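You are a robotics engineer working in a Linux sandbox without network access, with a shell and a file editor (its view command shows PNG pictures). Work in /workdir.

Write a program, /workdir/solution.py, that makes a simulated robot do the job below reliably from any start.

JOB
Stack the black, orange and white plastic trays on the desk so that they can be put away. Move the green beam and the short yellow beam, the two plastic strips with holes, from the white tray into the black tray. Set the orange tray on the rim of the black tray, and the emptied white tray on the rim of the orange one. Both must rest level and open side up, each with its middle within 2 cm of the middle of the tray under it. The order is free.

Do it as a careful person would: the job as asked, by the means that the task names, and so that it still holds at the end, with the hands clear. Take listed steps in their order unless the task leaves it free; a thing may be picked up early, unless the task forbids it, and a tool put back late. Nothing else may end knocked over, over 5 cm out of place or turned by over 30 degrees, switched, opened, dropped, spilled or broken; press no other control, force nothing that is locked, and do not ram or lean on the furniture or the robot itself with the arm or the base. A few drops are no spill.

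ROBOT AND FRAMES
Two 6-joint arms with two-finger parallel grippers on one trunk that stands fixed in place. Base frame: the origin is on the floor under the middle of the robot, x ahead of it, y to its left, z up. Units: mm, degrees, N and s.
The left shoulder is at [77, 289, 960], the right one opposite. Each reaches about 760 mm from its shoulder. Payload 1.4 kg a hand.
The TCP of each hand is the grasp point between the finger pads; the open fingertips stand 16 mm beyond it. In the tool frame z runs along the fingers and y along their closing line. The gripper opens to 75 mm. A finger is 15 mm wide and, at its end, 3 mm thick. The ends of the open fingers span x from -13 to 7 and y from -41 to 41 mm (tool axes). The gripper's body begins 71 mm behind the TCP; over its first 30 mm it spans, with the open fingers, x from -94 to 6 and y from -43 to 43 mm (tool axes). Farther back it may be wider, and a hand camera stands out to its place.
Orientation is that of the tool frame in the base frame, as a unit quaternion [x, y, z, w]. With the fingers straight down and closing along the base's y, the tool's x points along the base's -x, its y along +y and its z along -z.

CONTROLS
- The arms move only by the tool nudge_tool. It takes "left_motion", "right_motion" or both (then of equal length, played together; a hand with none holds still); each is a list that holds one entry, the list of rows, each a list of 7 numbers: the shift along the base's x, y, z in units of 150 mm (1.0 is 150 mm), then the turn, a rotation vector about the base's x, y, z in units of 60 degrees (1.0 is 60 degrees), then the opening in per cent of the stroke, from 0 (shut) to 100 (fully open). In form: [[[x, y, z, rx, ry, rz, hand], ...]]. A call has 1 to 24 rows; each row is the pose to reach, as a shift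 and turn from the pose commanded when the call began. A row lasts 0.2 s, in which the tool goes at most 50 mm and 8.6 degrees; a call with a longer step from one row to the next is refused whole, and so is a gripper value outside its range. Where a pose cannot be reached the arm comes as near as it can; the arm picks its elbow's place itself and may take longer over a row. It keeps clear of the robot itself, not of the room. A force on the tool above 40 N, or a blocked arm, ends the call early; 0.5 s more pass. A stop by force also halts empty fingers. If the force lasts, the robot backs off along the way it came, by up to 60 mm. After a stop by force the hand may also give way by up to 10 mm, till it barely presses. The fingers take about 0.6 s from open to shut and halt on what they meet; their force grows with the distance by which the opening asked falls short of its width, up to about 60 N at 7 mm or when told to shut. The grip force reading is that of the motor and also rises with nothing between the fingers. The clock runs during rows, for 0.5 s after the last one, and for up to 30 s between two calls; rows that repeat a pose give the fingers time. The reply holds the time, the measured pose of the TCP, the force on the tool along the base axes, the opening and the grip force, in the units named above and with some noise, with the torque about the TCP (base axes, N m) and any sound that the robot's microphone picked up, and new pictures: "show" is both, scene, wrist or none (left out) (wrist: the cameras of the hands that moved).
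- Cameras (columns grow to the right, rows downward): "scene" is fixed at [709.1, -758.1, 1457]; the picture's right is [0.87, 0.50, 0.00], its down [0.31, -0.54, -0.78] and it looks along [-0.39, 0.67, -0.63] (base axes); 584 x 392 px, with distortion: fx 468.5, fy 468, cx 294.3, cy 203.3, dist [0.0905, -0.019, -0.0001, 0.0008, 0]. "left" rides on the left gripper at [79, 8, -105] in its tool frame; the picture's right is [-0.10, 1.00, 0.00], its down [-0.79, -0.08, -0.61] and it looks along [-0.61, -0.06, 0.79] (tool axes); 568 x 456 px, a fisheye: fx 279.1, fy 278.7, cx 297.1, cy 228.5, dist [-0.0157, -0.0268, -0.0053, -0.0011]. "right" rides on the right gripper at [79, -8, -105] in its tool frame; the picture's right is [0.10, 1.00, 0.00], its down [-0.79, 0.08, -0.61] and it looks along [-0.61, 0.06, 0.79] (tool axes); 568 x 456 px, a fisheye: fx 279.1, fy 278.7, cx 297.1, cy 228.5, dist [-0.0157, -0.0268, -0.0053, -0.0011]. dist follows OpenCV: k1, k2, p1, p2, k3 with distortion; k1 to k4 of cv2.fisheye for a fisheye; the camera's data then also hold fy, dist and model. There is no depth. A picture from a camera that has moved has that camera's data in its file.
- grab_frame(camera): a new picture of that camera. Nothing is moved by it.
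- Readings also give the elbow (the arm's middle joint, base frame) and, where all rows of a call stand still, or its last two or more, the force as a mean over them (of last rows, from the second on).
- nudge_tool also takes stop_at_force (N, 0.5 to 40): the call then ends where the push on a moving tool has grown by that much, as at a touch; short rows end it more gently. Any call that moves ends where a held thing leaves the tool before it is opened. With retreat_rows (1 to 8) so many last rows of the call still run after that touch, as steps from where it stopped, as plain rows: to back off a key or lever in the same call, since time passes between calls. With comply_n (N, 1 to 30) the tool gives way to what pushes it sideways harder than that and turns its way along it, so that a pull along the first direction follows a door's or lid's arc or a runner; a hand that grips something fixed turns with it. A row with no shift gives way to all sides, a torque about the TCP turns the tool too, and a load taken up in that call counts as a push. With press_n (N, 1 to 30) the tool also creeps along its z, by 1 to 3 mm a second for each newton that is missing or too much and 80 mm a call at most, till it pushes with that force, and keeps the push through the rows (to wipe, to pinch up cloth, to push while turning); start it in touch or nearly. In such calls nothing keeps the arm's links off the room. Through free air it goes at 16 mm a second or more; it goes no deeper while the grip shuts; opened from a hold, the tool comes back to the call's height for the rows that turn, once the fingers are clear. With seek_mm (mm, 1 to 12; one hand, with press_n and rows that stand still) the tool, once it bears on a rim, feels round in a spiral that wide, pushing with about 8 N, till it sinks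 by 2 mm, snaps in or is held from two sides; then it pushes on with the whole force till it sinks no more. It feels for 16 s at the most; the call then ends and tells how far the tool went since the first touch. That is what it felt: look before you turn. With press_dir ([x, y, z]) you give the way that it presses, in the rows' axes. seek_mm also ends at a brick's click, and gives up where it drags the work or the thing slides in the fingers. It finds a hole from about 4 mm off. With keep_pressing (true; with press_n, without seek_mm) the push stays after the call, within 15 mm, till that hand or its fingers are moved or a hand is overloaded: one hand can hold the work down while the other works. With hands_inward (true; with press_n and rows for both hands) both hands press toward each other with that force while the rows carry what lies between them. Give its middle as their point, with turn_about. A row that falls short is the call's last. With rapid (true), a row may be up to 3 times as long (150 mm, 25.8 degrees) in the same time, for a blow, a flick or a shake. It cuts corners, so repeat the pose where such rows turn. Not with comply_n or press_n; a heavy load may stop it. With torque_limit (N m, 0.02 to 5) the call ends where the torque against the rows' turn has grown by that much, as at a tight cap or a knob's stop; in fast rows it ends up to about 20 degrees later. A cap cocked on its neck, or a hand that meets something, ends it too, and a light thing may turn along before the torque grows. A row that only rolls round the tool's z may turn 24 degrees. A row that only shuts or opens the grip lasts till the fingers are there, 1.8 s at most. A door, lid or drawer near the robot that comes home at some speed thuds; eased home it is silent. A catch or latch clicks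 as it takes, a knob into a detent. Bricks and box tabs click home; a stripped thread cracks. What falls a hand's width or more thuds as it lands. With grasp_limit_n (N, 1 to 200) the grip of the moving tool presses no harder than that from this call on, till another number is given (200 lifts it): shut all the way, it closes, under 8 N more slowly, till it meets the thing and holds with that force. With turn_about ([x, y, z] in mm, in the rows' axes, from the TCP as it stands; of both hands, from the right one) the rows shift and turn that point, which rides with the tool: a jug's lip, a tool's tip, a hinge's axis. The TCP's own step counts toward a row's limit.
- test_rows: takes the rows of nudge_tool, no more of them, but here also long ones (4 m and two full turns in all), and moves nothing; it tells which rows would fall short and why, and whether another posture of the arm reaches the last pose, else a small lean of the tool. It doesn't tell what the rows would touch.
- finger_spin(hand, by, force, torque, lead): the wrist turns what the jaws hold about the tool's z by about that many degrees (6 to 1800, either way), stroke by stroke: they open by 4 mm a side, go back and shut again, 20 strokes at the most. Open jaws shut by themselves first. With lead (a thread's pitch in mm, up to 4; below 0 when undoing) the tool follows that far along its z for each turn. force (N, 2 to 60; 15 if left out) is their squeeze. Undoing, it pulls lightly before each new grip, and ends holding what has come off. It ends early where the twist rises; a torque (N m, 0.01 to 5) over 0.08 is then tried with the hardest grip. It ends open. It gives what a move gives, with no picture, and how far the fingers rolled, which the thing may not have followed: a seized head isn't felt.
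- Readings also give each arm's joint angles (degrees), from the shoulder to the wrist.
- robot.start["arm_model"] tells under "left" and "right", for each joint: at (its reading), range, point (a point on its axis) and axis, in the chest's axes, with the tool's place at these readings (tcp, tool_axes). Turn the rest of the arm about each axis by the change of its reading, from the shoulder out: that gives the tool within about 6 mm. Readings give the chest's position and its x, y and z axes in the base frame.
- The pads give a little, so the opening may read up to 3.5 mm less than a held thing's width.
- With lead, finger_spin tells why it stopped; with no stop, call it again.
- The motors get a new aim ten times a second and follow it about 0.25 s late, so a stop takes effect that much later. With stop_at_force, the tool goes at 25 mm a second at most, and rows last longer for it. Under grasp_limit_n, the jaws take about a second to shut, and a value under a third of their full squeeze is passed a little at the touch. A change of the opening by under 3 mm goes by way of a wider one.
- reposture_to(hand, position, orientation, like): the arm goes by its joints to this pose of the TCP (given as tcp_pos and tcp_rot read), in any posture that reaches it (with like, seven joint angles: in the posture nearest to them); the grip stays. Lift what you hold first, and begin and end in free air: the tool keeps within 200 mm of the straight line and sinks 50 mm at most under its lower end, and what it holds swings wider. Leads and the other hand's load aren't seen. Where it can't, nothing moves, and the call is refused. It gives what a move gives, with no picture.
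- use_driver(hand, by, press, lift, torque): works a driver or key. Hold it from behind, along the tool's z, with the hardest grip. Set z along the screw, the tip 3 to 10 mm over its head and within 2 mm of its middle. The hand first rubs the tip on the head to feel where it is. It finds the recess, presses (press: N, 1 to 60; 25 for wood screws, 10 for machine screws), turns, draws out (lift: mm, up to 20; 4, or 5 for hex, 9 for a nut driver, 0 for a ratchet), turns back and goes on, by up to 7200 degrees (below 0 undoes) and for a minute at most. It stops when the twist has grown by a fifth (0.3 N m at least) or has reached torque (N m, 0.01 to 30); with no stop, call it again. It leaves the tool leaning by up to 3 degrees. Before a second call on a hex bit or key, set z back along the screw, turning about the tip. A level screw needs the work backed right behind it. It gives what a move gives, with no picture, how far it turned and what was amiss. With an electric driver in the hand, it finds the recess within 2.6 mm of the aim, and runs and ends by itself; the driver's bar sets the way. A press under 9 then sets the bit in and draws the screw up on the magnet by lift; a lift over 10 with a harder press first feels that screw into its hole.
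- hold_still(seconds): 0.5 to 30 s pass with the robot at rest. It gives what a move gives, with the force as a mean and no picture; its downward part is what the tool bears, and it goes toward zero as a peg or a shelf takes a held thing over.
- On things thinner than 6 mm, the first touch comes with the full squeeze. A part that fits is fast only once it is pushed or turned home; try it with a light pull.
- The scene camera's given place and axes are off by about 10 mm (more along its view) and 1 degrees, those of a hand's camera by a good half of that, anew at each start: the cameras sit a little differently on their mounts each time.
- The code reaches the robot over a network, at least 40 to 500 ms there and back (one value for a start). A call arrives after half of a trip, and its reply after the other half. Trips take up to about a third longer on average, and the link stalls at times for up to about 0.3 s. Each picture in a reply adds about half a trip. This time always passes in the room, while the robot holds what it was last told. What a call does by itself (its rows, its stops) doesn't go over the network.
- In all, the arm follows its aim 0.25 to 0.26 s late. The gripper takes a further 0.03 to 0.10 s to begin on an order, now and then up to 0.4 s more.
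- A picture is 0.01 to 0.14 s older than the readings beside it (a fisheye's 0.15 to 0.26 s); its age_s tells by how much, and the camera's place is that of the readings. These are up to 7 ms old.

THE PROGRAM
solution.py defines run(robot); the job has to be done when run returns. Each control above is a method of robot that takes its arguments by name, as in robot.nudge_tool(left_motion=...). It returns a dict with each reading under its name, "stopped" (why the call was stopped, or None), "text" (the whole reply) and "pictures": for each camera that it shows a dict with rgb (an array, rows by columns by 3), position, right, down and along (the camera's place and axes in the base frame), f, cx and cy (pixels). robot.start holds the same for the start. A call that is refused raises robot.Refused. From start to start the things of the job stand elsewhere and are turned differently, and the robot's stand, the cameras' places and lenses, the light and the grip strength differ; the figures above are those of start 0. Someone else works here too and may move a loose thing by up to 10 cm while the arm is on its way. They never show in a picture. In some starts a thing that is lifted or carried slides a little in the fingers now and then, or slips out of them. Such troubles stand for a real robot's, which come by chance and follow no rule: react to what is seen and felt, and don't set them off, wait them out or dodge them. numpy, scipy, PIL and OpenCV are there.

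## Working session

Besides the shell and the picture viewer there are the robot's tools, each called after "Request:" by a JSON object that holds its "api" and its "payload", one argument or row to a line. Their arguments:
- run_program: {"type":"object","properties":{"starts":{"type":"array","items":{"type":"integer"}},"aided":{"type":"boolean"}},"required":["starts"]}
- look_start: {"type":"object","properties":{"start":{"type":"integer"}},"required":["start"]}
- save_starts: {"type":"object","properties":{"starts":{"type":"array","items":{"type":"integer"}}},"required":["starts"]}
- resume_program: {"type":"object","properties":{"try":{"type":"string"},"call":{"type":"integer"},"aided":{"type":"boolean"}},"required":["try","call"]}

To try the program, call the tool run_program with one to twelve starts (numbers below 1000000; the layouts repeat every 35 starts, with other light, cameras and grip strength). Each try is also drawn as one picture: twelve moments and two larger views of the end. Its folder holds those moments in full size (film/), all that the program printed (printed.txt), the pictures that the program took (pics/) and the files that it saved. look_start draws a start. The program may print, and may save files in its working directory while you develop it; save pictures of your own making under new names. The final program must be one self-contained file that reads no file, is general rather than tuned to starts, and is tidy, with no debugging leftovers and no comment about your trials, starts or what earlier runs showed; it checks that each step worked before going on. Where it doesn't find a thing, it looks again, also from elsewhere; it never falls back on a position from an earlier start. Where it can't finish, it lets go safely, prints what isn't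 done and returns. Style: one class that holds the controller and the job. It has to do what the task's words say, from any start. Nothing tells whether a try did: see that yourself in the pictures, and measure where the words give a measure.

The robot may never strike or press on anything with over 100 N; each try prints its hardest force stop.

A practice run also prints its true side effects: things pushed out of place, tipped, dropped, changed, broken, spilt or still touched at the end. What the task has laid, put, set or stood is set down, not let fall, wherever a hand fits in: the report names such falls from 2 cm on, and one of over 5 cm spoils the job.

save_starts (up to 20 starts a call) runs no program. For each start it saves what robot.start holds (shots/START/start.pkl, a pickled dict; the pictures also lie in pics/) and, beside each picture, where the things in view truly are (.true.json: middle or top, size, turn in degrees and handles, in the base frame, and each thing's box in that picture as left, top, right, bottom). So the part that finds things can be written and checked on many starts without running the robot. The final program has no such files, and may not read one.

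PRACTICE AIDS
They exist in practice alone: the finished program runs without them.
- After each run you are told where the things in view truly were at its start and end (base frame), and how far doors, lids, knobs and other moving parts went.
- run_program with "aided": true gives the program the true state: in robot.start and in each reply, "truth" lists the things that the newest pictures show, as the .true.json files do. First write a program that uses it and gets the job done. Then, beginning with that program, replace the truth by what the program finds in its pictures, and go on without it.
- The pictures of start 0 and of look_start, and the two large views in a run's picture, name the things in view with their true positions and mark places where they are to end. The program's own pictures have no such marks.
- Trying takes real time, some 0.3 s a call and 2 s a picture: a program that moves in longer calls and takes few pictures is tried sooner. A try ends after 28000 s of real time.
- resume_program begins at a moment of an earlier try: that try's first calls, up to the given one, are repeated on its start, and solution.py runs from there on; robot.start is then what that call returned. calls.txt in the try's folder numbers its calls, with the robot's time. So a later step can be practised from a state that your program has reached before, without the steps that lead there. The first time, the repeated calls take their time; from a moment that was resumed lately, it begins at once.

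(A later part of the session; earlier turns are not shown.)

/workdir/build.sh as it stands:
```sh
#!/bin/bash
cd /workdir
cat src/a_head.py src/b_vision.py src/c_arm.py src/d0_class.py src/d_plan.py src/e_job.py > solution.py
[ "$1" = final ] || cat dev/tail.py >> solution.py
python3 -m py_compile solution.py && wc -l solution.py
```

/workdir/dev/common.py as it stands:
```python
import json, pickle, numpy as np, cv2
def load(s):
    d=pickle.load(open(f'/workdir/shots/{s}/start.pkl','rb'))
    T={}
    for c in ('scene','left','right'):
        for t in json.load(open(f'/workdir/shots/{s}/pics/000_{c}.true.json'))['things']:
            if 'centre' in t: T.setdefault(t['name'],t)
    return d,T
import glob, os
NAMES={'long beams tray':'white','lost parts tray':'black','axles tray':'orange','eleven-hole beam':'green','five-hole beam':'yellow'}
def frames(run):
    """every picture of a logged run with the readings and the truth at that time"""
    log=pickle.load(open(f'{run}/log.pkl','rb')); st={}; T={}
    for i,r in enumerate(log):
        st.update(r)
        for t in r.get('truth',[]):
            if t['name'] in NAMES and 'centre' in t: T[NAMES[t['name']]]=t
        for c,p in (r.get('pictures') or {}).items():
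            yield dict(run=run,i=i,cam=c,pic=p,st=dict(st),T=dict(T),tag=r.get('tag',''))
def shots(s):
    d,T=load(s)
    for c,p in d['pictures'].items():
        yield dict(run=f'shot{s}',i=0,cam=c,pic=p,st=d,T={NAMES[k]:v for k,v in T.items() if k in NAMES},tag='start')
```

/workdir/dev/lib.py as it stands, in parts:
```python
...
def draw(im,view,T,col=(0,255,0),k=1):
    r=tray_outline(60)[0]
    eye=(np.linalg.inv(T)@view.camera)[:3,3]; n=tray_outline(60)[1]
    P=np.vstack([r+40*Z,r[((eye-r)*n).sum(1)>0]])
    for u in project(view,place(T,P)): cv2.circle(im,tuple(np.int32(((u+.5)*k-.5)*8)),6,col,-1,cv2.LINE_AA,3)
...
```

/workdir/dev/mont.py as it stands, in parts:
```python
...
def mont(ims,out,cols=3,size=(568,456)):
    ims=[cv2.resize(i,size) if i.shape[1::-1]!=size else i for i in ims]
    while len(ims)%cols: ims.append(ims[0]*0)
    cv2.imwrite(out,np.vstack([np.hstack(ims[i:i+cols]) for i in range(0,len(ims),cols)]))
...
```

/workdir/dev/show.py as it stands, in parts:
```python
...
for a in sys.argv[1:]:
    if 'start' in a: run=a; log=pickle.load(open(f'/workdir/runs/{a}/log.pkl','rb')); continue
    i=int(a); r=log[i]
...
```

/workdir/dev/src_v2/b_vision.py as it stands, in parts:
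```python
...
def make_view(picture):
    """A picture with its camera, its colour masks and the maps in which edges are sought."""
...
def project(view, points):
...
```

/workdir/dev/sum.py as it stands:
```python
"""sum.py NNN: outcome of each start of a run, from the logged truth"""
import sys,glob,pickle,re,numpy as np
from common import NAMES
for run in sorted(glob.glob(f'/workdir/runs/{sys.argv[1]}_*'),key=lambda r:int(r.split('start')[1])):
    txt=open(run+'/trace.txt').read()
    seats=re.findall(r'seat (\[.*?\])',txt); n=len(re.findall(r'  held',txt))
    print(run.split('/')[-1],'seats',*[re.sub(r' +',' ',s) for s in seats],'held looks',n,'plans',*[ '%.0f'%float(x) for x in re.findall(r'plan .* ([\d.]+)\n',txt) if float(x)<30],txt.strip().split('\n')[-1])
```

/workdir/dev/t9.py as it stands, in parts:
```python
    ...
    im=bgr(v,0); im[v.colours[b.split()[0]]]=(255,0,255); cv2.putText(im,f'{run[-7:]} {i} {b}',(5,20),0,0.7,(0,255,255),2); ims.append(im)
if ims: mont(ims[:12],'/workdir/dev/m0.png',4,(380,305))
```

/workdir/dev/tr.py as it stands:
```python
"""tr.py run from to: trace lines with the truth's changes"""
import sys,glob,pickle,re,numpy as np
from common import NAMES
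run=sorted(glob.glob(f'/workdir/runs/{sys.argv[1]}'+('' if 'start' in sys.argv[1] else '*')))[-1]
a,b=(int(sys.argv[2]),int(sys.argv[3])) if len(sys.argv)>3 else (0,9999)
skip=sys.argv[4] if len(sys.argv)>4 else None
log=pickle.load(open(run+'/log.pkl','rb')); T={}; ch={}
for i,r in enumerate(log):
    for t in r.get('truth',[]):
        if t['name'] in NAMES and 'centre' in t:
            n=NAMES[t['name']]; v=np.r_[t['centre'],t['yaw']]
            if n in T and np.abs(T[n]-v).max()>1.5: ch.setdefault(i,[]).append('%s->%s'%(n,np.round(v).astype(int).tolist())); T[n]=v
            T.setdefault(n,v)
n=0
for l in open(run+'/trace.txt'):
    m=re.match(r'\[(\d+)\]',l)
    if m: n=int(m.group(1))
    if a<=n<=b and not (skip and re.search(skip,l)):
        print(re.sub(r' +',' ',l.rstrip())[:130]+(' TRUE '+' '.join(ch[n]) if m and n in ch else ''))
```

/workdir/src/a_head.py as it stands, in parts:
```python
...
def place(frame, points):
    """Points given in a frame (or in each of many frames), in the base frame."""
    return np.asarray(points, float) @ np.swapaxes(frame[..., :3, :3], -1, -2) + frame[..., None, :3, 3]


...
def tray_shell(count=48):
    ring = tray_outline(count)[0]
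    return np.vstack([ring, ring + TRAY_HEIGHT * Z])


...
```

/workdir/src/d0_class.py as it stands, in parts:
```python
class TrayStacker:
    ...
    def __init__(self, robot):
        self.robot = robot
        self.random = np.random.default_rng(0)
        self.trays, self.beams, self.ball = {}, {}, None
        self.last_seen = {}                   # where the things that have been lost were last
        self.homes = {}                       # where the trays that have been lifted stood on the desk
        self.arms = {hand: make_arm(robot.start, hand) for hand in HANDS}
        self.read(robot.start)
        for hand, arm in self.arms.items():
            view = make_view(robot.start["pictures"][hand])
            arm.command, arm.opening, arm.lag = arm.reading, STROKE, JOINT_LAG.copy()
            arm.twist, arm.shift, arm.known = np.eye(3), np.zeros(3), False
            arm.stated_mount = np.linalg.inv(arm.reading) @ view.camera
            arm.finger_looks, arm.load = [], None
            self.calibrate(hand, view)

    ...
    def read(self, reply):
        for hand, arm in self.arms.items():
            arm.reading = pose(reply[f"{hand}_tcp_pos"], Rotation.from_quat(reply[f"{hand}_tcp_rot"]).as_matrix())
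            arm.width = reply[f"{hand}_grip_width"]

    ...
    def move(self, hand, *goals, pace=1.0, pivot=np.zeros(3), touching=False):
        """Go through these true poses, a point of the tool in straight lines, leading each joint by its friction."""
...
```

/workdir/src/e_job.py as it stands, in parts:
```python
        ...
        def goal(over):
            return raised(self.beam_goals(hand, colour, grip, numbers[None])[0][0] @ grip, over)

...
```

Request:
{"api": "run_program", "payload": {
  "starts": [12,31,22,23,3,11,14,15],
  "aided": true
}}

```text
start 12: the program ran to its end; ended at 36 s after 10 calls; force stops 0; side effects: none; picture: runs/010_start12/film.png
truly, at the start (base frame, mm): eleven-hole beam middle [500.0, -180.0, 749.0], turned -90.0 degrees; lost parts tray top [539.0, 158.0, 743.0], turned 158.0 degrees; five-hole beam middle [455.0, -180.0, 749.0], turned -90.0 degrees; axles tray middle [541.0, 379.0, 760.0], turned -90.0 degrees; lost parts tray middle [539.0, 158.0, 760.0], turned 158.0 degrees; long beams tray middle [480.0, -180.0, 760.0], turned -90.0 degrees; main keyboard first control key middle [387.0, -469.0, 757.0], slid to -0.0 (shut 0.0, open 4.0); main keyboard first system key middle [393.0, -492.0, 757.0], slid to -0.0 (shut 0.0, open 4.0); main keyboard first shift key middle [408.0, -473.0, 757.0], slid to -0.0 (shut 0.0, open 4.0); main keyboard caps lock key middle [425.0, -463.0, 757.0], slid to -0.0 (shut 0.0, open 4.0); main keyboard first alt key middle [400.0, -515.0, 757.0], slid to -0.0 (shut 0.0, open 4.0); main keyboard letter z key middle [416.0, -503.0, 757.0], slid to -0.0 (shut 0.0, open 4.0); main keyboard letter a key middle [432.0, -489.0, 757.0], slid to -0.0 (shut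 0.0, open 4.0); main keyboard tab key middle [442.0, -456.0, 757.0], slid to -0.0 (shut 0.0, open 4.0); main keyboard letter x key middle [421.0, -521.0, 757.0], slid to -0.0 (shut 0.0, open 4.0); main keyboard letter q key middle [449.0, -479.0, 757.0], slid to -0.0 (shut 0.0, open 4.0)
truly, at the end (base frame, mm): eleven-hole beam middle [500.0, -180.0, 749.0], turned -90.0 degrees; lost parts tray top [539.0, 158.0, 743.0], turned 158.0 degrees; five-hole beam middle [455.0, -180.0, 749.0], turned -90.0 degrees; axles tray middle [541.0, 379.0, 760.0], turned -90.0 degrees; lost parts tray middle [539.0, 158.0, 760.0], turned 158.0 degrees; long beams tray middle [480.0, -180.0, 760.0], turned -90.0 degrees; red ball middle [520.0, -368.0, 766.0], turned -90.0 degrees; programming lead square plug middle [717.0, -276.0, 745.0], turned 93.0 degrees; spare mouse second button middle [746.0, -210.0, 764.0], slid to -0.0 (shut 0.0, open 1.0); main keyboard escape key middle [485.0, -439.0, 757.0], slid to -0.0 (shut 0.0, open 4.0); spare mouse middle [757.0, -182.0, 758.0], turned -174.0 degrees; spare mouse wheel middle [760.0, -210.0, 764.0], turned to -0.0 degrees (shut 0.0, open 360.0); main keyboard grave key middle [459.0, -446.0, 757.0], slid to -0.0 (shut 0.0, open 4.0); spare mouse main button middle [775.0, -207.0, 764.0], slid to -0.0 (shut 0.0, open 1.0); main keyboard tab key middle [442.0, -456.0, 757.0], slid to -0.0 (shut 0.0, open 4.0); sensor cable plug middle [738.0, -323.0, 743.0], turned 10.0 degrees
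truly, parts that move: main keyboard first control key slides from 0 (shut) to 4 (open) mm: -0 at the start, -0 to -0 on the way, -0 at the end; main keyboard first system key slides from 0 (shut) to 4 (open) mm: -0 at the start, -0 to -0 on the way, -0 at the end; main keyboard first shift key slides from 0 (shut) to 4 (open) mm: -0 at the start, -0 to -0 on the way, -0 at the end; main keyboard caps lock key slides from 0 (shut) to 4 (open) mm: -0 at the start, -0 to -0 on the way, -0 at the end; main keyboard first alt key slides from 0 (shut) to 4 (open) mm: -0 at the start, -0 to -0 on the way, -0 at the end; main keyboard letter z key slides from 0 (shut) to 4 (open) mm: -0 at the start, -0 to -0 on the way, -0 at the end; main keyboard letter a key slides from 0 (shut) to 4 (open) mm: -0 at the start, -0 to -0 on the way, -0 at the end; main keyboard tab key slides from 0 (shut) to 4 (open) mm: -0 at the start, -0 to -0 on the way, -0 at the end
lf.hover_height(hand, grip), look)
    ~~~~~~~~~~~~^^^^^^^^^^^^^^^^^^^^^^^^^^^^^^^^^^^^^^^^^^^^^^^^^^^^^^^^^^^^^^^^^^^^^^^^^^^^^^^^^^^^^^^^^^^^^^^^
  File "solution.py", line 1057, in descend
    self.move(hand, *[goal(stop - 10)] * (stop > 20), goal(0), pace=0.4, touching=True)
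                     ~~~~~~~~~~~~~~~~~~^~~~~~~~~~~~~
TypeError: can't multiply sequence by non-int of type 'numpy.bool'

start 31: the program ran to its end; ended at 29 s after 7 calls; force stops 0; side effects: none; picture: runs/010_start31/film.png
truly, at the start (base frame, mm): eleven-hole beam middle [600.0, -230.0, 749.0], turned -90.0 degrees; lost parts tray top [647.0, 39.0, 743.0], turned -83.0 degrees; five-hole beam middle [555.0, -230.0, 749.0], turned -90.0 degrees; axles tray middle [535.0, 255.0, 760.0], turned -90.0 degrees; lost parts tray middle [647.0, 39.0, 760.0], turned -83.0 degrees; long beams tray middle [580.0, -230.0, 760.0], turned -90.0 degrees; main keyboard first control key middle [487.0, -519.0, 757.0], slid to -0.0 (shut 0.0, open 4.0); main keyboard first system key middle [493.0, -542.0, 757.0], slid to -0.0 (shut 0.0, open 4.0); main keyboard first shift key middle [508.0, -523.0, 757.0], slid to -0.0 (shut 0.0, open 4.0); main keyboard first alt key middle [500.0, -565.0, 757.0], slid to -0.0 (shut 0.0, open 4.0); main keyboard caps lock key middle [525.0, -514.0, 757.0], slid to -0.0 (shut 0.0, open 4.0); main keyboard letter z key middle [516.0, -553.0, 757.0], slid to -0.0 (shut 0.0, open 4.0); main keyboard letter x key middle [521.0, -571.0, 757.0], slid to -0.0 (shut 0.0, open 4.0); main keyboard letter a key middle [532.0, -539.0, 757.0], slid to -0.0 (shut 0.0, open 4.0); main keyboard tab key middle [542.0, -506.0, 757.0], slid to -0.0 (shut 0.0, open 4.0); main keyboard letter s key middle [537.0, -557.0, 757.0], slid to -0.0 (shut 0.0, open 4.0)
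truly, at the end (base frame, mm): eleven-hole beam middle [600.0, -230.0, 749.0], turned -90.0 degrees; lost parts tray top [647.0, 39.0, 743.0], turned -83.0 degrees; five-hole beam middle [555.0, -230.0, 749.0], turned -90.0 degrees; axles tray middle [535.0, 255.0, 760.0], turned -90.0 degrees; lost parts tray middle [647.0, 39.0, 760.0], turned -83.0 degrees; long beams tray middle [580.0, -230.0, 760.0], turned -90.0 degrees; red ball middle [620.0, -418.0, 766.0], turned -90.0 degrees; programming lead square plug middle [817.0, -326.0, 745.0], turned 93.0 degrees; spare mouse second button middle [846.0, -260.0, 764.0], slid to -0.0 (shut 0.0, open 1.0); main keyboard escape key middle [585.0, -489.0, 757.0], slid to -0.0 (shut 0.0, open 4.0); main keyboard grave key middle [559.0, -496.0, 757.0], slid to -0.0 (shut 0.0, open 4.0); spare mouse wheel middle [860.0, -260.0, 764.0], turned to -0.0 degrees (shut 0.0, open 360.0); spare mouse middle [857.0, -232.0, 758.0], turned -174.0 degrees; main keyboard tab key middle [542.0, -506.0, 757.0], slid to -0.0 (shut 0.0, open 4.0); main keyboard digit one key middle [564.0, -514.0, 757.0], slid to -0.0 (shut 0.0, open 4.0); spare mouse main button middle [875.0, -257.0, 764.0], slid to -0.0 (shut 0.0, open 1.0)
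truly, parts that move: main keyboard first control key slides from 0 (shut) to 4 (open) mm: -0 at the start, -0 to -0 on the way, -0 at the end; main keyboard first system key slides from 0 (shut) to 4 (open) mm: -0 at the start, -0 to -0 on the way, -0 at the end; main keyboard first shift key slides from 0 (shut) to 4 (open) mm: -0 at the start, -0 to -0 on the way, -0 at the end; main keyboard first alt key slides from 0 (shut) to 4 (open) mm: -0 at the start, -0 to -0 on the way, -0 at the end; main keyboard caps lock key slides from 0 (shut) to 4 (open) mm: -0 at the start, -0 to -0 on the way, -0 at the end; main keyboard letter z key slides from 0 (shut) to 4 (open) mm: -0 at the start, -0 to -0 on the way, -0 at the end; main keyboard letter x key slides from 0 (shut) to 4 (open) mm: -0 at the start, -0 to -0 on the way, -0 at the end; main keyboard letter a key slides from 0 (shut) to 4 (open) mm: -0 at the start, -0 to -0 on the way, -0 at the end
lf.hover_height(hand, grip), look)
    ~~~~~~~~~~~~^^^^^^^^^^^^^^^^^^^^^^^^^^^^^^^^^^^^^^^^^^^^^^^^^^^^^^^^^^^^^^^^^^^^^^^^^^^^^^^^^^^^^^^^^^^^^^^^
  File "solution.py", line 1057, in descend
    self.move(hand, *[goal(stop - 10)] * (stop > 20), goal(0), pace=0.4, touching=True)
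                     ~~~~~~~~~~~~~~~~~~^~~~~~~~~~~~~
TypeError: can't multiply sequence by non-int of type 'numpy.bool'

start 22: the program ran to its end; ended at 28 s after 7 calls; force stops 0; side effects: none; picture: runs/010_start22/film.png
truly, at the start (base frame, mm): eleven-hole beam middle [600.0, -230.0, 749.0], turned -90.0 degrees; lost parts tray top [639.0, 7.0, 743.0], turned 77.0 degrees; five-hole beam middle [555.0, -230.0, 749.0], turned -90.0 degrees; axles tray middle [513.0, 294.0, 760.0], turned -90.0 degrees; lost parts tray middle [639.0, 7.0, 760.0], turned 77.0 degrees; long beams tray middle [580.0, -230.0, 760.0], turned -90.0 degrees; main keyboard first control key middle [487.0, -519.0, 757.0], slid to -0.0 (shut 0.0, open 4.0); main keyboard first system key middle [493.0, -542.0, 757.0], slid to -0.0 (shut 0.0, open 4.0); main keyboard first shift key middle [508.0, -523.0, 757.0], slid to -0.0 (shut 0.0, open 4.0); main keyboard first alt key middle [500.0, -565.0, 757.0], slid to -0.0 (shut 0.0, open 4.0); main keyboard caps lock key middle [525.0, -514.0, 757.0], slid to -0.0 (shut 0.0, open 4.0); main keyboard letter z key middle [516.0, -553.0, 757.0], slid to -0.0 (shut 0.0, open 4.0); main keyboard letter a key middle [532.0, -539.0, 757.0], slid to -0.0 (shut 0.0, open 4.0); main keyboard letter x key middle [521.0, -571.0, 757.0], slid to -0.0 (shut 0.0, open 4.0); main keyboard tab key middle [542.0, -506.0, 757.0], slid to -0.0 (shut 0.0, open 4.0); main keyboard letter s key middle [537.0, -557.0, 757.0], slid to -0.0 (shut 0.0, open 4.0)
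truly, at the end (base frame, mm): eleven-hole beam middle [600.0, -230.0, 749.0], turned -90.0 degrees; lost parts tray top [639.0, 7.0, 743.0], turned 77.0 degrees; five-hole beam middle [555.0, -230.0, 749.0], turned -90.0 degrees; axles tray middle [513.0, 294.0, 760.0], turned -90.0 degrees; lost parts tray middle [639.0, 7.0, 760.0], turned 77.0 degrees; long beams tray middle [580.0, -230.0, 760.0], turned -90.0 degrees; red ball middle [620.0, -418.0, 766.0], turned -90.0 degrees; programming lead square plug middle [817.0, -326.0, 745.0], turned 93.0 degrees; spare mouse second button middle [846.0, -260.0, 764.0], slid to -0.0 (shut 0.0, open 1.0); main keyboard escape key middle [585.0, -489.0, 757.0], slid to -0.0 (shut 0.0, open 4.0); spare mouse middle [857.0, -232.0, 758.0], turned -174.0 degrees; spare mouse wheel middle [860.0, -260.0, 764.0], turned to -0.0 degrees (shut 0.0, open 360.0); main keyboard grave key middle [559.0, -496.0, 757.0], slid to -0.0 (shut 0.0, open 4.0); spare mouse main button middle [875.0, -257.0, 764.0], slid to -0.0 (shut 0.0, open 1.0); main keyboard tab key middle [542.0, -506.0, 757.0], slid to -0.0 (shut 0.0, open 4.0); main keyboard digit one key middle [564.0, -514.0, 757.0], slid to -0.0 (shut 0.0, open 4.0)
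truly, parts that move: main keyboard first control key slides from 0 (shut) to 4 (open) mm: -0 at the start, -0 to -0 on the way, -0 at the end; main keyboard first system key slides from 0 (shut) to 4 (open) mm: -0 at the start, -0 to -0 on the way, -0 at the end; main keyboard first shift key slides from 0 (shut) to 4 (open) mm: -0 at the start, -0 to -0 on the way, -0 at the end; main keyboard first alt key slides from 0 (shut) to 4 (open) mm: -0 at the start, -0 to -0 on the way, -0 at the end; main keyboard caps lock key slides from 0 (shut) to 4 (open) mm: -0 at the start, -0 to -0 on the way, -0 at the end; main keyboard letter z key slides from 0 (shut) to 4 (open) mm: -0 at the start, -0 to -0 on the way, -0 at the end; main keyboard letter a key slides from 0 (shut) to 4 (open) mm: -0 at the start, -0 to -0 on the way, -0 at the end; main keyboard letter x key slides from 0 (shut) to 4 (open) mm: -0 at the start, -0 to -0 on the way, -0 at the end
lf.hover_height(hand, grip), look)
    ~~~~~~~~~~~~^^^^^^^^^^^^^^^^^^^^^^^^^^^^^^^^^^^^^^^^^^^^^^^^^^^^^^^^^^^^^^^^^^^^^^^^^^^^^^^^^^^^^^^^^^^^^^^^
  File "solution.py", line 1057, in descend
    self.move(hand, *[goal(stop - 10)] * (stop > 20), goal(0), pace=0.4, touching=True)
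                     ~~~~~~~~~~~~~~~~~~^~~~~~~~~~~~~
TypeError: can't multiply sequence by non-int of type 'numpy.bool'

start 23: the program ran to its end; ended at 30 s after 7 calls; force stops 0; side effects: none; picture: runs/010_start23/film.png
truly, at the start (base frame, mm): eleven-hole beam middle [550.0, -180.0, 749.0], turned -90.0 degrees; lost parts tray top [563.0, 110.0, 743.0], turned -105.0 degrees; five-hole beam middle [505.0, -180.0, 749.0], turned -90.0 degrees; axles tray middle [585.0, 329.0, 760.0], turned -90.0 degrees; lost parts tray middle [563.0, 110.0, 760.0], turned -105.0 degrees; long beams tray middle [530.0, -180.0, 760.0], turned -90.0 degrees; main keyboard first control key middle [437.0, -469.0, 757.0], slid to -0.0 (shut 0.0, open 4.0); main keyboard first system key middle [443.0, -492.0, 757.0], slid to -0.0 (shut 0.0, open 4.0); main keyboard first shift key middle [458.0, -473.0, 757.0], slid to -0.0 (shut 0.0, open 4.0); main keyboard first alt key middle [450.0, -515.0, 757.0], slid to -0.0 (shut 0.0, open 4.0); main keyboard letter z key middle [466.0, -503.0, 757.0], slid to -0.0 (shut 0.0, open 4.0); main keyboard caps lock key middle [475.0, -463.0, 757.0], slid to -0.0 (shut 0.0, open 4.0); main keyboard letter x key middle [471.0, -521.0, 757.0], slid to -0.0 (shut 0.0, open 4.0); main keyboard letter a key middle [482.0, -489.0, 757.0], slid to -0.0 (shut 0.0, open 4.0); main keyboard tab key middle [492.0, -456.0, 757.0], slid to -0.0 (shut 0.0, open 4.0); main keyboard letter s key middle [487.0, -507.0, 757.0], slid to -0.0 (shut 0.0, open 4.0)
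truly, at the end (base frame, mm): eleven-hole beam middle [550.0, -180.0, 749.0], turned -90.0 degrees; lost parts tray top [563.0, 110.0, 743.0], turned -105.0 degrees; five-hole beam middle [505.0, -180.0, 749.0], turned -90.0 degrees; axles tray middle [585.0, 329.0, 760.0], turned -90.0 degrees; lost parts tray middle [563.0, 110.0, 760.0], turned -105.0 degrees; long beams tray middle [530.0, -180.0, 760.0], turned -90.0 degrees; red ball middle [570.0, -368.0, 766.0], turned -90.0 degrees; programming lead square plug middle [767.0, -276.0, 745.0], turned 93.0 degrees; spare mouse second button middle [796.0, -210.0, 764.0], slid to -0.0 (shut 0.0, open 1.0); main keyboard escape key middle [535.0, -439.0, 757.0], slid to -0.0 (shut 0.0, open 4.0); spare mouse middle [807.0, -182.0, 758.0], turned -174.0 degrees; spare mouse wheel middle [810.0, -210.0, 764.0], turned to -0.0 degrees (shut 0.0, open 360.0); main keyboard grave key middle [509.0, -446.0, 757.0], slid to -0.0 (shut 0.0, open 4.0); spare mouse main button middle [825.0, -207.0, 764.0], slid to -0.0 (shut 0.0, open 1.0); main keyboard tab key middle [492.0, -456.0, 757.0], slid to -0.0 (shut 0.0, open 4.0); sensor cable plug middle [788.0, -323.0, 743.0], turned 10.0 degrees
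truly, parts that move: main keyboard first control key slides from 0 (shut) to 4 (open) mm: -0 at the start, -0 to -0 on the way, -0 at the end; main keyboard first system key slides from 0 (shut) to 4 (open) mm: -0 at the start, -0 to -0 on the way, -0 at the end; main keyboard first shift key slides from 0 (shut) to 4 (open) mm: -0 at the start, -0 to -0 on the way, -0 at the end; main keyboard first alt key slides from 0 (shut) to 4 (open) mm: -0 at the start, -0 to -0 on the way, -0 at the end; main keyboard letter z key slides from 0 (shut) to 4 (open) mm: -0 at the start, -0 to -0 on the way, -0 at the end; main keyboard caps lock key slides from 0 (shut) to 4 (open) mm: -0 at the start, -0 to -0 on the way, -0 at the end; main keyboard letter x key slides from 0 (shut) to 4 (open) mm: -0 at the start, -0 to -0 on the way, -0 at the end; main keyboard letter a key slides from 0 (shut) to 4 (open) mm: -0 at the start, -0 to -0 on the way, -0 at the end
lf.hover_height(hand, grip), look)
    ~~~~~~~~~~~~^^^^^^^^^^^^^^^^^^^^^^^^^^^^^^^^^^^^^^^^^^^^^^^^^^^^^^^^^^^^^^^^^^^^^^^^^^^^^^^^^^^^^^^^^^^^^^^^
  File "solution.py", line 1057, in descend
    self.move(hand, *[goal(stop - 10)] * (stop > 20), goal(0), pace=0.4, touching=True)
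                     ~~~~~~~~~~~~~~~~~~^~~~~~~~~~~~~
TypeError: can't multiply sequence by non-int of type 'numpy.bool'

start 3: the program ran to its end; ended at 27 s after 7 calls; force stops 0; side effects: none; picture: runs/010_start3/film.png
truly, at the start (base frame, mm): eleven-hole beam middle [550.0, -180.0, 749.0], turned -90.0 degrees; lost parts tray top [605.0, 94.0, 743.0], turned 23.0 degrees; five-hole beam middle [505.0, -180.0, 749.0], turned -90.0 degrees; axles tray middle [481.0, 404.0, 760.0], turned -90.0 degrees; lost parts tray middle [605.0, 94.0, 760.0], turned 23.0 degrees; long beams tray middle [530.0, -180.0, 760.0], turned -90.0 degrees; main keyboard first control key middle [437.0, -469.0, 757.0], slid to -0.0 (shut 0.0, open 4.0); main keyboard first system key middle [443.0, -492.0, 757.0], slid to -0.0 (shut 0.0, open 4.0); main keyboard first shift key middle [458.0, -473.0, 757.0], slid to -0.0 (shut 0.0, open 4.0); main keyboard first alt key middle [450.0, -515.0, 757.0], slid to -0.0 (shut 0.0, open 4.0); main keyboard caps lock key middle [475.0, -463.0, 757.0], slid to -0.0 (shut 0.0, open 4.0); main keyboard letter z key middle [466.0, -503.0, 757.0], slid to -0.0 (shut 0.0, open 4.0); main keyboard letter a key middle [482.0, -489.0, 757.0], slid to -0.0 (shut 0.0, open 4.0); main keyboard letter x key middle [471.0, -521.0, 757.0], slid to -0.0 (shut 0.0, open 4.0); main keyboard tab key middle [492.0, -456.0, 757.0], slid to -0.0 (shut 0.0, open 4.0); main keyboard letter s key middle [487.0, -507.0, 757.0], slid to -0.0 (shut 0.0, open 4.0)
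truly, at the end (base frame, mm): eleven-hole beam middle [550.0, -180.0, 749.0], turned -90.0 degrees; lost parts tray top [605.0, 94.0, 743.0], turned 23.0 degrees; five-hole beam middle [505.0, -180.0, 749.0], turned -90.0 degrees; axles tray middle [481.0, 404.0, 760.0], turned -90.0 degrees; lost parts tray middle [605.0, 94.0, 760.0], turned 23.0 degrees; long beams tray middle [530.0, -180.0, 760.0], turned -90.0 degrees; red ball middle [570.0, -368.0, 766.0], turned -90.0 degrees; programming lead square plug middle [767.0, -276.0, 745.0], turned 93.0 degrees; spare mouse second button middle [796.0, -210.0, 764.0], slid to -0.0 (shut 0.0, open 1.0); main keyboard escape key middle [535.0, -439.0, 757.0], slid to -0.0 (shut 0.0, open 4.0); spare mouse middle [807.0, -182.0, 758.0], turned -174.0 degrees; spare mouse wheel middle [810.0, -210.0, 764.0], turned to -0.0 degrees (shut 0.0, open 360.0); main keyboard grave key middle [509.0, -446.0, 757.0], slid to -0.0 (shut 0.0, open 4.0); spare mouse main button middle [825.0, -207.0, 764.0], slid to -0.0 (shut 0.0, open 1.0); main keyboard tab key middle [492.0, -456.0, 757.0], slid to -0.0 (shut 0.0, open 4.0); main keyboard digit one key middle [514.0, -464.0, 757.0], slid to -0.0 (shut 0.0, open 4.0)
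truly, parts that move: main keyboard first control key slides from 0 (shut) to 4 (open) mm: -0 at the start, -0 to -0 on the way, -0 at the end; main keyboard first system key slides from 0 (shut) to 4 (open) mm: -0 at the start, -0 to -0 on the way, -0 at the end; main keyboard first shift key slides from 0 (shut) to 4 (open) mm: -0 at the start, -0 to -0 on the way, -0 at the end; main keyboard first alt key slides from 0 (shut) to 4 (open) mm: -0 at the start, -0 to -0 on the way, -0 at the end; main keyboard caps lock key slides from 0 (shut) to 4 (open) mm: -0 at the start, -0 to -0 on the way, -0 at the end; main keyboard letter z key slides from 0 (shut) to 4 (open) mm: -0 at the start, -0 to -0 on the way, -0 at the end; main keyboard letter a key slides from 0 (shut) to 4 (open) mm: -0 at the start, -0 to -0 on the way, -0 at the end; main keyboard letter x key slides from 0 (shut) to 4 (open) mm: -0 at the start, -0 to -0 on the way, -0 at the end
lf.hover_height(hand, grip), look)
    ~~~~~~~~~~~~^^^^^^^^^^^^^^^^^^^^^^^^^^^^^^^^^^^^^^^^^^^^^^^^^^^^^^^^^^^^^^^^^^^^^^^^^^^^^^^^^^^^^^^^^^^^^^^^
  File "solution.py", line 1057, in descend
    self.move(hand, *[goal(stop - 10)] * (stop > 20), goal(0), pace=0.4, touching=True)
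                     ~~~~~~~~~~~~~~~~~~^~~~~~~~~~~~~
TypeError: can't multiply sequence by non-int of type 'numpy.bool'

start 11: the program ran to its end; ended at 295 s after 129 calls; force stops 0; side effects: none; picture: runs/010_start11/film.png
truly, at the start (base frame, mm): eleven-hole beam middle [500.0, -230.0, 749.0], turned -90.0 degrees; lost parts tray top [456.0, 56.0, 743.0], turned -172.0 degrees; five-hole beam middle [455.0, -230.0, 749.0], turned -90.0 degrees; axles tray middle [535.0, 336.0, 760.0], turned -90.0 degrees; lost parts tray middle [456.0, 56.0, 760.0], turned -172.0 degrees; long beams tray middle [480.0, -230.0, 760.0], turned -90.0 degrees; main keyboard first control key middle [387.0, -519.0, 757.0], slid to -0.0 (shut 0.0, open 4.0); main keyboard first system key middle [393.0, -542.0, 757.0], slid to -0.0 (shut 0.0, open 4.0); main keyboard first shift key middle [408.0, -523.0, 757.0], slid to -0.0 (shut 0.0, open 4.0); main keyboard caps lock key middle [425.0, -513.0, 757.0], slid to -0.0 (shut 0.0, open 4.0); main keyboard first alt key middle [400.0, -565.0, 757.0], slid to -0.0 (shut 0.0, open 4.0); main keyboard letter z key middle [416.0, -553.0, 757.0], slid to -0.0 (shut 0.0, open 4.0); main keyboard tab key middle [442.0, -506.0, 757.0], slid to -0.0 (shut 0.0, open 4.0); main keyboard letter a key middle [432.0, -539.0, 757.0], slid to -0.0 (shut 0.0, open 4.0); main keyboard letter x key middle [421.0, -571.0, 757.0], slid to -0.0 (shut 0.0, open 4.0); main keyboard letter q key middle [449.0, -529.0, 757.0], slid to -0.0 (shut 0.0, open 4.0)
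truly, at the end (base frame, mm): eleven-hole beam middle [423.0, 49.0, 749.0], turned 53.0 degrees; axles tray middle [455.0, 60.0, 800.0], turned -83.0 degrees; lost parts tray middle [457.0, 55.0, 760.0], turned -172.0 degrees; long beams tray middle [455.0, 62.0, 840.0], turned -29.0 degrees; main keyboard first control key middle [387.0, -519.0, 757.0], slid to -0.0 (shut 0.0, open 4.0); main keyboard caps lock key middle [425.0, -513.0, 757.0], slid to -0.0 (shut 0.0, open 4.0); main keyboard first shift key middle [408.0, -523.0, 757.0], slid to -0.0 (shut 0.0, open 4.0); main keyboard tab key middle [442.0, -506.0, 757.0], slid to -0.0 (shut 0.0, open 4.0); main keyboard grave key middle [459.0, -496.0, 757.0], slid to -0.0 (shut 0.0, open 4.0); red ball middle [520.0, -418.0, 766.0], turned -90.0 degrees; main keyboard first system key middle [393.0, -542.0, 757.0], slid to -0.0 (shut 0.0, open 4.0); main keyboard escape key middle [485.0, -489.0, 757.0], slid to -0.0 (shut 0.0, open 4.0); main keyboard digit one key middle [464.0, -514.0, 757.0], slid to -0.0 (shut 0.0, open 4.0); main keyboard letter a key middle [432.0, -539.0, 757.0], slid to -0.0 (shut 0.0, open 4.0); main keyboard letter q key middle [449.0, -529.0, 757.0], slid to -0.0 (shut 0.0, open 4.0); main keyboard letter z key middle [416.0, -553.0, 757.0], slid to -0.0 (shut 0.0, open 4.0)
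truly, parts that move: main keyboard first control key slides from 0 (shut) to 4 (open) mm: -0 at the start, -0 to -0 on the way, -0 at the end; main keyboard first system key slides from 0 (shut) to 4 (open) mm: -0 at the start, -0 to -0 on the way, -0 at the end; main keyboard first shift key slides from 0 (shut) to 4 (open) mm: -0 at the start, -0 to -0 on the way, -0 at the end; main keyboard caps lock key slides from 0 (shut) to 4 (open) mm: -0 at the start, -0 to -0 on the way, -0 at the end; main keyboard first alt key slides from 0 (shut) to 4 (open) mm: -0 at the start, -0 to -0 on the way, -0 at the end; main keyboard letter z key slides from 0 (shut) to 4 (open) mm: -0 at the start, -0 to -0 on the way, -0 at the end; main keyboard tab key slides from 0 (shut) to 4 (open) mm: -0 at the start, -0 to -0 on the way, -0 at the end; main keyboard letter a key slides from 0 (shut) to 4 (open) mm: -0 at the start, -0 to -0 on the way, -0 at the end
the orange tray does not come to rest on the black one [77]
done [129]

start 14: the program ran to its end; ended at 191 s after 84 calls; force stops 0; side effects: none; picture: runs/010_start14/film.png
truly, at the start (base frame, mm): eleven-hole beam middle [550.0, -180.0, 749.0], turned -90.0 degrees; lost parts tray top [505.0, 59.0, 743.0], turned -102.0 degrees; five-hole beam middle [505.0, -180.0, 749.0], turned -90.0 degrees; axles tray middle [473.0, 331.0, 760.0], turned -90.0 degrees; lost parts tray middle [505.0, 59.0, 760.0], turned -102.0 degrees; long beams tray middle [530.0, -180.0, 760.0], turned -90.0 degrees; main keyboard first control key middle [437.0, -469.0, 757.0], slid to -0.0 (shut 0.0, open 4.0); main keyboard first system key middle [443.0, -492.0, 757.0], slid to -0.0 (shut 0.0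, open 4.0); main keyboard first alt key middle [450.0, -515.0, 757.0], slid to -0.0 (shut 0.0, open 4.0); main keyboard first shift key middle [458.0, -473.0, 757.0], slid to -0.0 (shut 0.0, open 4.0); main keyboard letter z key middle [466.0, -503.0, 757.0], slid to -0.0 (shut 0.0, open 4.0); main keyboard letter x key middle [471.0, -521.0, 757.0], slid to -0.0 (shut 0.0, open 4.0); main keyboard caps lock key middle [475.0, -463.0, 757.0], slid to -0.0 (shut 0.0, open 4.0); main keyboard letter c key middle [477.0, -540.0, 757.0], slid to -0.0 (shut 0.0, open 4.0); main keyboard letter a key middle [482.0, -489.0, 757.0], slid to -0.0 (shut 0.0, open 4.0); main keyboard letter s key middle [487.0, -507.0, 757.0], slid to -0.0 (shut 0.0, open 4.0)
truly, at the end (base frame, mm): eleven-hole beam middle [488.0, 38.0, 749.0], turned -131.0 degrees; lost parts tray top [505.0, 59.0, 743.0], turned -102.0 degrees; five-hole beam middle [510.0, 11.0, 749.0], turned -120.0 degrees; axles tray middle [508.0, 63.0, 800.0], turned -55.0 degrees; lost parts tray middle [505.0, 59.0, 760.0], turned -102.0 degrees; long beams tray middle [511.0, 65.0, 840.0], turned -121.0 degrees; main keyboard first control key middle [437.0, -469.0, 757.0], slid to -0.0 (shut 0.0, open 4.0); main keyboard first shift key middle [458.0, -473.0, 757.0], slid to -0.0 (shut 0.0, open 4.0); main keyboard first system key middle [443.0, -492.0, 757.0], slid to -0.0 (shut 0.0, open 4.0); main keyboard caps lock key middle [475.0, -463.0, 757.0], slid to -0.0 (shut 0.0, open 4.0); main keyboard tab key middle [492.0, -456.0, 757.0], slid to -0.0 (shut 0.0, open 4.0); main keyboard grave key middle [509.0, -446.0, 757.0], slid to -0.0 (shut 0.0, open 4.0); main keyboard first alt key middle [450.0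, -515.0, 757.0], slid to -0.0 (shut 0.0, open 4.0); main keyboard letter z key middle [466.0, -503.0, 757.0], slid to -0.0 (shut 0.0, open 4.0); main keyboard letter a key middle [482.0, -489.0, 757.0], slid to -0.0 (shut 0.0, open 4.0); main keyboard letter q key middle [499.0, -479.0, 757.0], slid to -0.0 (shut 0.0, open 4.0)
truly, parts that move: main keyboard first control key slides from 0 (shut) to 4 (open) mm: -0 at the start, -0 to -0 on the way, -0 at the end; main keyboard first system key slides from 0 (shut) to 4 (open) mm: -0 at the start, -0 to -0 on the way, -0 at the end; main keyboard first alt key slides from 0 (shut) to 4 (open) mm: -0 at the start, -0 to -0 on the way, -0 at the end; main keyboard first shift key slides from 0 (shut) to 4 (open) mm: -0 at the start, -0 to -0 on the way, -0 at the end; main keyboard letter z key slides from 0 (shut) to 4 (open) mm: -0 at the start, -0 to -0 on the way, -0 at the end; main keyboard letter x key slides from 0 (shut) to 4 (open) mm: -0 at the start, -0 to -0 on the way, -0 at the end; main keyboard caps lock key slides from 0 (shut) to 4 (open) mm: -0 at the start, -0 to -0 on the way, -0 at the end; main keyboard letter c key slides from 0 (shut) to 4 (open) mm: -0 at the start, -0 to -0 on the way, -0 at the end
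done [84]

start 15: the program ran to its end; ended at 215 s after 93 calls; force stops 0; side effects: none; picture: runs/010_start15/film.png
truly, at the start (base frame, mm): eleven-hole beam middle [550.0, -230.0, 749.0], turned -90.0 degrees; lost parts tray top [504.0, 2.0, 743.0], turned -89.0 degrees; five-hole beam middle [505.0, -230.0, 749.0], turned -90.0 degrees; axles tray middle [539.0, 327.0, 760.0], turned -90.0 degrees; lost parts tray middle [504.0, 2.0, 760.0], turned -89.0 degrees; long beams tray middle [530.0, -230.0, 760.0], turned -90.0 degrees; main keyboard first control key middle [437.0, -519.0, 757.0], slid to -0.0 (shut 0.0, open 4.0); main keyboard first system key middle [443.0, -542.0, 757.0], slid to -0.0 (shut 0.0, open 4.0); main keyboard first shift key middle [458.0, -523.0, 757.0], slid to -0.0 (shut 0.0, open 4.0); main keyboard first alt key middle [450.0, -565.0, 757.0], slid to -0.0 (shut 0.0, open 4.0); main keyboard caps lock key middle [475.0, -513.0, 757.0], slid to -0.0 (shut 0.0, open 4.0); main keyboard letter z key middle [466.0, -553.0, 757.0], slid to -0.0 (shut 0.0, open 4.0); main keyboard letter a key middle [482.0, -539.0, 757.0], slid to -0.0 (shut 0.0, open 4.0); main keyboard letter x key middle [471.0, -571.0, 757.0], slid to -0.0 (shut 0.0, open 4.0); main keyboard tab key middle [492.0, -506.0, 757.0], slid to -0.0 (shut 0.0, open 4.0); main keyboard letter s key middle [487.0, -557.0, 757.0], slid to -0.0 (shut 0.0, open 4.0)
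truly, at the end (base frame, mm): eleven-hole beam middle [499.0, -29.0, 749.0], turned 125.0 degrees; five-hole beam middle [487.0, 42.0, 749.0], turned 150.0 degrees; axles tray middle [504.0, -2.0, 800.0], turned -144.0 degrees; lost parts tray middle [504.0, 0.0, 760.0], turned -89.0 degrees; long beams tray middle [503.0, -4.0, 840.0], turned -69.0 degrees; main keyboard first control key middle [437.0, -519.0, 757.0], slid to -0.0 (shut 0.0, open 4.0); main keyboard first shift key middle [458.0, -523.0, 757.0], slid to -0.0 (shut 0.0, open 4.0); main keyboard caps lock key middle [475.0, -513.0, 757.0], slid to -0.0 (shut 0.0, open 4.0); main keyboard first system key middle [443.0, -542.0, 757.0], slid to -0.0 (shut 0.0, open 4.0); main keyboard tab key middle [492.0, -506.0, 757.0], slid to -0.0 (shut 0.0, open 4.0); main keyboard grave key middle [509.0, -496.0, 757.0], slid to -0.0 (shut 0.0, open 4.0); main keyboard letter a key middle [482.0, -539.0, 757.0], slid to -0.0 (shut 0.0, open 4.0); red ball middle [570.0, -418.0, 766.0], turned -90.0 degrees; main keyboard letter z key middle [466.0, -553.0, 757.0], slid to -0.0 (shut 0.0, open 4.0); main keyboard letter q key middle [499.0, -529.0, 757.0], slid to -0.0 (shut 0.0, open 4.0); main keyboard first alt key middle [450.0, -565.0, 757.0], slid to -0.0 (shut 0.0, open 4.0)
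truly, parts that move: main keyboard first control key slides from 0 (shut) to 4 (open) mm: -0 at the start, -0 to -0 on the way, -0 at the end; main keyboard first system key slides from 0 (shut) to 4 (open) mm: -0 at the start, -0 to -0 on the way, -0 at the end; main keyboard first shift key slides from 0 (shut) to 4 (open) mm: -0 at the start, -0 to -0 on the way, -0 at the end; main keyboard first alt key slides from 0 (shut) to 4 (open) mm: -0 at the start, -0 to -0 on the way, -0 at the end; main keyboard caps lock key slides from 0 (shut) to 4 (open) mm: -0 at the start, -0 to -0 on the way, -0 at the end; main keyboard letter z key slides from 0 (shut) to 4 (open) mm: -0 at the start, -0 to -0 on the way, -0 at the end; main keyboard letter a key slides from 0 (shut) to 4 (open) mm: -0 at the start, -0 to -0 on the way, -0 at the end; main keyboard letter x key slides from 0 (shut) to 4 (open) mm: -0 at the start, -0 to -0 on the way, -0 at the end
done [93]
```

```bash
cd /workdir; python3 - <<'E'
p='/workdir/src/e_job.py'; s=open(p).read()
s=s.replace("        self.move(hand, *[goal(stop - 10)] * (stop > 20), goal(0), pace=0.4, touching=True)","        self.move(hand, goal(stop - 10), goal(0), pace=0.45, touching=True)")
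open(p,'w').write(s)
E
./build.sh; cd dev; python3 sum.py 010 | tail -8; python3 tr.py 010_start11 46 78 'ball|fit black|look|miss' | cut -c1-150; grep -h viewpoint ../runs/010*/trace.txt
```

```text
1322 solution.py
010_start3 seats held looks 0 plans 15 6 6 cpu 13
010_start11 seats [-0.1 -0.3 40. ] [ 0.1 1.1 40. ] held looks 16 plans 11 0 1 23 1 1 0 0 0 0 9 1 1 cpu 76
010_start12 seats held looks 0 plans 9 6 8 cpu 18
010_start14 seats [ 2. 2.2 40. ] [ 1.7 1.9 40. ] held looks 6 plans 9 1 1 1 2 1 1 12 2 2 cpu 57
010_start15 seats [-1.2 -2. 40. ] [-0.7 -1. 40. ] held looks 6 plans 1 1 2 1 1 1 0 0 cpu 58
010_start22 seats held looks 0 plans 6 6 cpu 16
010_start23 seats held looks 0 plans 3 4 cpu 17
010_start31 seats held looks 0 plans 20 12 cpu 13
 register black True [458.6 55.1 740. 9.1] twist [ 3.6 0.7 -3. ] shift [0. 0. 2.3]
 fit orange 0.52 0.59 [531.1 334.7 739.3 91. ] tilt 0.7 [1.1 3. 1.4 0.4 0.6 0.7]
 fit orange 0.53 0.60 [531.1 334.6 739.3 91.1] tilt 0.6 [1.1 3.1 1.4 0.4 0.6 0.8]
 fit white None
 fit white 0.33 0.29 [ 423. -118.9 740. 90.1] tilt 0.0 [2. 0.8 1.5 0.7 0.7 1.3]
 beam green True [ 423.6 50.3 744. -125.9]
 beam yellow True [ 451.7 37. 744. -121.1]
 plan left orange black [ 0. 63.8 31. ] [180. -0. 0.] 0.01
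 plan right orange black [-93.8 29. 31. ] [-90. 46. 0.] 837.00
[47] t=121.5 left rows=10 p=[513.7, 363.2, 891.0] F=[-6.6, -0.5, -1.4] w=75.0
 fit orange 0.68 1.00 [532.1 332.4 736.5 89.3] tilt 2.0 [0.5 0.3 0.6 0.7 0.5 0.4]
 register orange True [537.2 336.2 740. 91. ] twist [-1.4 -1.6 -1.4] shift [0. 0. 3.5]
 plan left orange black [ 0. 63.8 31. ] [180. -0. 0.] 0.00
[49] t=129.1 left rows=23 p=[473.6, 335.3, 816.8] F=[1.9, 0.3, -1.6] w=35.9
 viewpoint [ 530.7 -138.5 936.8] 3.62
[50] t=132.8 right rows=11 p=[530.4, -138.6, 933.4] F=[-8.1, 0.6, -2.1] w=75.1
 register black True [464.1 56.9 740. 7.6] twist [ 2.2 0.8 -2.4] shift [ 6. 1.2 -1. ]
 fit orange 0.67 0.89 [533.4 334.6 740.8 91.1] tilt 1.5 [0.4 0.3 0.6 0.5 0.6 0.2]
 register orange True [537.2 336.2 740. 91.1] twist [-2. -0.2 -1.3] shift [ 3.1 -0.3 2.1]
[53] t=137.2 left rows=6 p=[470.9, 334.7, 789.1] F=[0.4, 0.1, 0.7] w=35.9
 fit orange 0.62 0.70 [537. 338.5 739.6 91.4] tilt 0.1 [0.4 0.4 0.6 0.4 0.5 0.2]
 register orange True [537.2 336.2 740. 91.3] twist [-2.1 -0.2 -1.2] shift [ 3.1 -2.4 2.4]
[55] t=139.9 left rows=5 p=[470.1, 336.8, 768.9] F=[-0.3, 0.0, 1.0] w=35.9
[56] t=141.2 left rows=2 p=[469.8, 337.0, 767.4] F=[0.0, -1.0, 2.6] w=2.4
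[57] t=143.3 left rows=7 p=[467.0, 336.6, 834.1] F=[-0.3, -0.7, -2.1] w=2.4 TRUE orange->[530, 336, 825, -90]
[58] t=146.8 left rows=14 p=[395.9, 48.4, 834.3] F=[-4.9, 3.9, 0.0] w=2.4 TRUE orange->[458, 53, 823, -84]
 fit orange 0.64 0.77 [465.7 50. 803.1 96.5] tilt 1.5 [0.5 1.9 0.8 0.3 0.7 0.5]
 held 0.64 [ 1.5 -6.9 23.1 -1.3 0.7 -1.1]
[60] t=149.3 left rows=4 p=[393.0, 52.7, 818.5] F=[0.1, -0.2, 1.0] w=2.4 TRUE orange->[455, 59, 808, -82]
 fit orange 0.61 0.74 [463.3 52.6 789.9 98.6] tilt 1.2 [0.6 2.2 1. 0.3 0.8 0.6]
 held 0.61 [-0.8 -4.3 9.9 -0.6 1. 1. ]
[62] t=151.9 left rows=4 p=[393.5, 56.7, 810.2] F=[4.8, -4.9, 3.9] w=2.4 TRUE orange->[455, 61, 800, -83]
 fit orange 0.62 0.75 [463. 50.2 784.5 97.7] tilt 1.0 [0.6 2. 1. 0.3 0.8 0.5]
 held 0.62 [-1.1 -6.7 4.5 -0.9 0.4 0.1]
[64] t=154.4 left rows=3 p=[393.0, 64.5, 812.9] F=[4.4, -3.5, -1.9] w=2.4 TRUE orange->[454, 68, 802, -83]
 fit orange 0.63 0.76 [462.4 57.4 786.4 97.7] tilt 0.6 [0.6 2.2 1. 0.3 0.8 0.6]
 held 0.63 [-1.8 0.6 6.4 0.1 0.6 0.1]
[66] t=156.8 left rows=3 p=[393.3, 63.7, 811.3] F=[3.3, -3.1, 5.9] w=2.4
 fit orange 0.63 0.75 [463. 56.5 786.2 97.3] tilt 0.3 [0.6 2.1 1. 0.3 0.8 0.6]
 held 0.63 [-1.1 -0.4 6.2 -0. 0.3 -0.3]
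[68] t=159.4 left rows=3 p=[393.7, 63.6, 810.9] F=[-0.1, 0.4, 5.9] w=2.4
 fit orange 0.63 0.75 [463.4 55.9 786.3 97.5] tilt 0.3 [0.6 2.1 1. 0.3 0.8 0.6]
 held 0.63 [-0.7 -1. 6.3 -0.2 0.2 -0.1]
[70] t=161.6 left rows=3 p=[394.2, 63.1, 810.9] F=[-0.3, -0.1, 5.8] w=2.4 TRUE orange->[456, 67, 801, -83]
 fit orange 0.63 0.75 [463.7 55.4 786.4 97.5] tilt 0.3 [0.6 2. 0.9 0.3 0.8 0.6]
 held 0.63 [-0.4 -1.5 6.4 -0.3 0. -0.1]
[72] t=163.9 left rows=3 p=[394.4, 62.6, 810.8] F=[0.5, -0.8, 4.6] w=2.4
 fit orange 0.62 0.75 [463.9 55.4 786.2 97.5] tilt 0.4 [0.6 2.1 1. 0.3 0.8 0.6]
 held 0.62 [-0.2 -1.5 6.2 -0.4 -0.1 -0.1]
[74] t=166.1 left rows=3 p=[394.6, 62.7, 810.9] F=[-0.2, -0.3, 4.5] w=2.4
 fit orange 0.63 0.75 [464.2 54.8 786.4 97.5] tilt 0.5 [0.6 2.1 1. 0.3 0.8 0.6]
 held 0.63 [ 0.1 -2.1 6.4 -0.5 -0.1 -0.1]
[76] t=168.5 left rows=3 p=[395.0, 62.6, 810.7] F=[-0.2, -0.6, 4.5] w=2.4
 fit orange 0.63 0.75 [464.5 54.8 786.1 97.4] tilt 0.6 [0.6 2.2 1. 0.3 0.8 0.6]
 held 0.63 [ 0.4 -2.1 6.1 -0.6 -0.2 -0.2]
PRINT the orange tray does not come to rest on the black one
[78] t=174.2 right rows=21 p=[326.5, -350.3, 934.3] F=[2.7, 0.0, 0.9] w=75.1
  viewpoint [ 530.7 -138.5  936.8] 3.62
  viewpoint [ 541.  -126.3  929.6] 3.84
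  viewpoint [435.3 202.5 988.1] 0.90
  viewpoint [ 357.5 -103.5  925.7] 5.24
  viewpoint [438.1 178.7 968.7] 0.68
  viewpoint [ 512.3 -157.   942. ] 1.35
  viewpoint [509.5 113.9 970.6] 0.85
```

```bash
cd /workdir/dev; cat > zoom.py <<'E'
"""zoom.py run call ...: enlarged crops round the fits"""
from lib import *
ims=[]
for a in sys.argv[1:]:
    if 'start' in a: run=a; log=pickle.load(open(f'/workdir/runs/{a}/log.pkl','rb')); continue
    r=log[int(a)]; c,p=list(r['pictures'].items())[0]; v=make_view(p); k=3
    im=cv2.resize(np.ascontiguousarray(p['rgb'][:,:,::-1]),None,fx=k,fy=k,interpolation=cv2.INTER_CUBIC); U=[]; done=set()
    im=np.uint8(255*(im/255.)**0.75)
    for col,P,cam,sc,hid in r['fits']:
        if col in done: continue
        done.add(col); v.camera=cam; draw(im,v,P,{'white':(255,0,255),'black':(0,255,0),'orange':(255,255,0)}[col],k); U.append(project(v,place(P,tray_shell())))
    m=np.vstack(U).mean(0)*k; x,y=int(np.clip(m[0]-380,0,im.shape[1]-760)),int(np.clip(m[1]-270,0,im.shape[0]-540))
    im=im[y:y+540,x:x+760].copy(); cv2.putText(im,f'{run[-7:]} {a}',(5,20),0,0.6,(0,255,255),2); ims.append(im)
mont(ims,'/workdir/dev/m0.png',min(2,len(ims)),(760,540))
E
python3 zoom.py 010_start11 51 67; python3 tr.py 010_start11 51 51;python3 tr.py 010_start11 59 59; python3 tr.py 010_start11 67 67
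```

```text
[51] look right
 fit black 0.81 1.00 [465. 55.4 740.7 7. ] tilt 1.5 [0.4 1.2 0.7 0.3 0.5 0.6]
 register black True [464.1 56.9 740. 7.6] twist [ 2.2 0.8 -2.4] shift [ 6. 1.2 -1. ]
[59] look right
 fit orange 0.64 0.77 [465.7 50. 803.1 96.5] tilt 1.5 [0.5 1.9 0.8 0.3 0.7 0.5]
 fit black 0.60 0.42 [463.4 57.5 739.9 7.6] tilt 0.1 [0.6 1.2 0.8 0.6 0.6 0.8]
 fit black 0.60 0.42 [463.3 57.6 739.8 7.6] tilt 0.1 [0.6 1.3 0.9 0.6 0.6 0.9]
 held 0.64 [ 1.5 -6.9 23.1 -1.3 0.7 -1.1]
[67] look right
 fit orange 0.63 0.75 [463. 56.5 786.2 97.3] tilt 0.3 [0.6 2.1 1. 0.3 0.8 0.6]
 fit black 0.63 0.48 [463.5 57.6 740. 7.6] tilt 0.0 [0.5 1.2 0.8 0.6 0.5 0.7]
 held 0.63 [-1.1 -0.4 6.2 -0. 0.3 -0.3]
```

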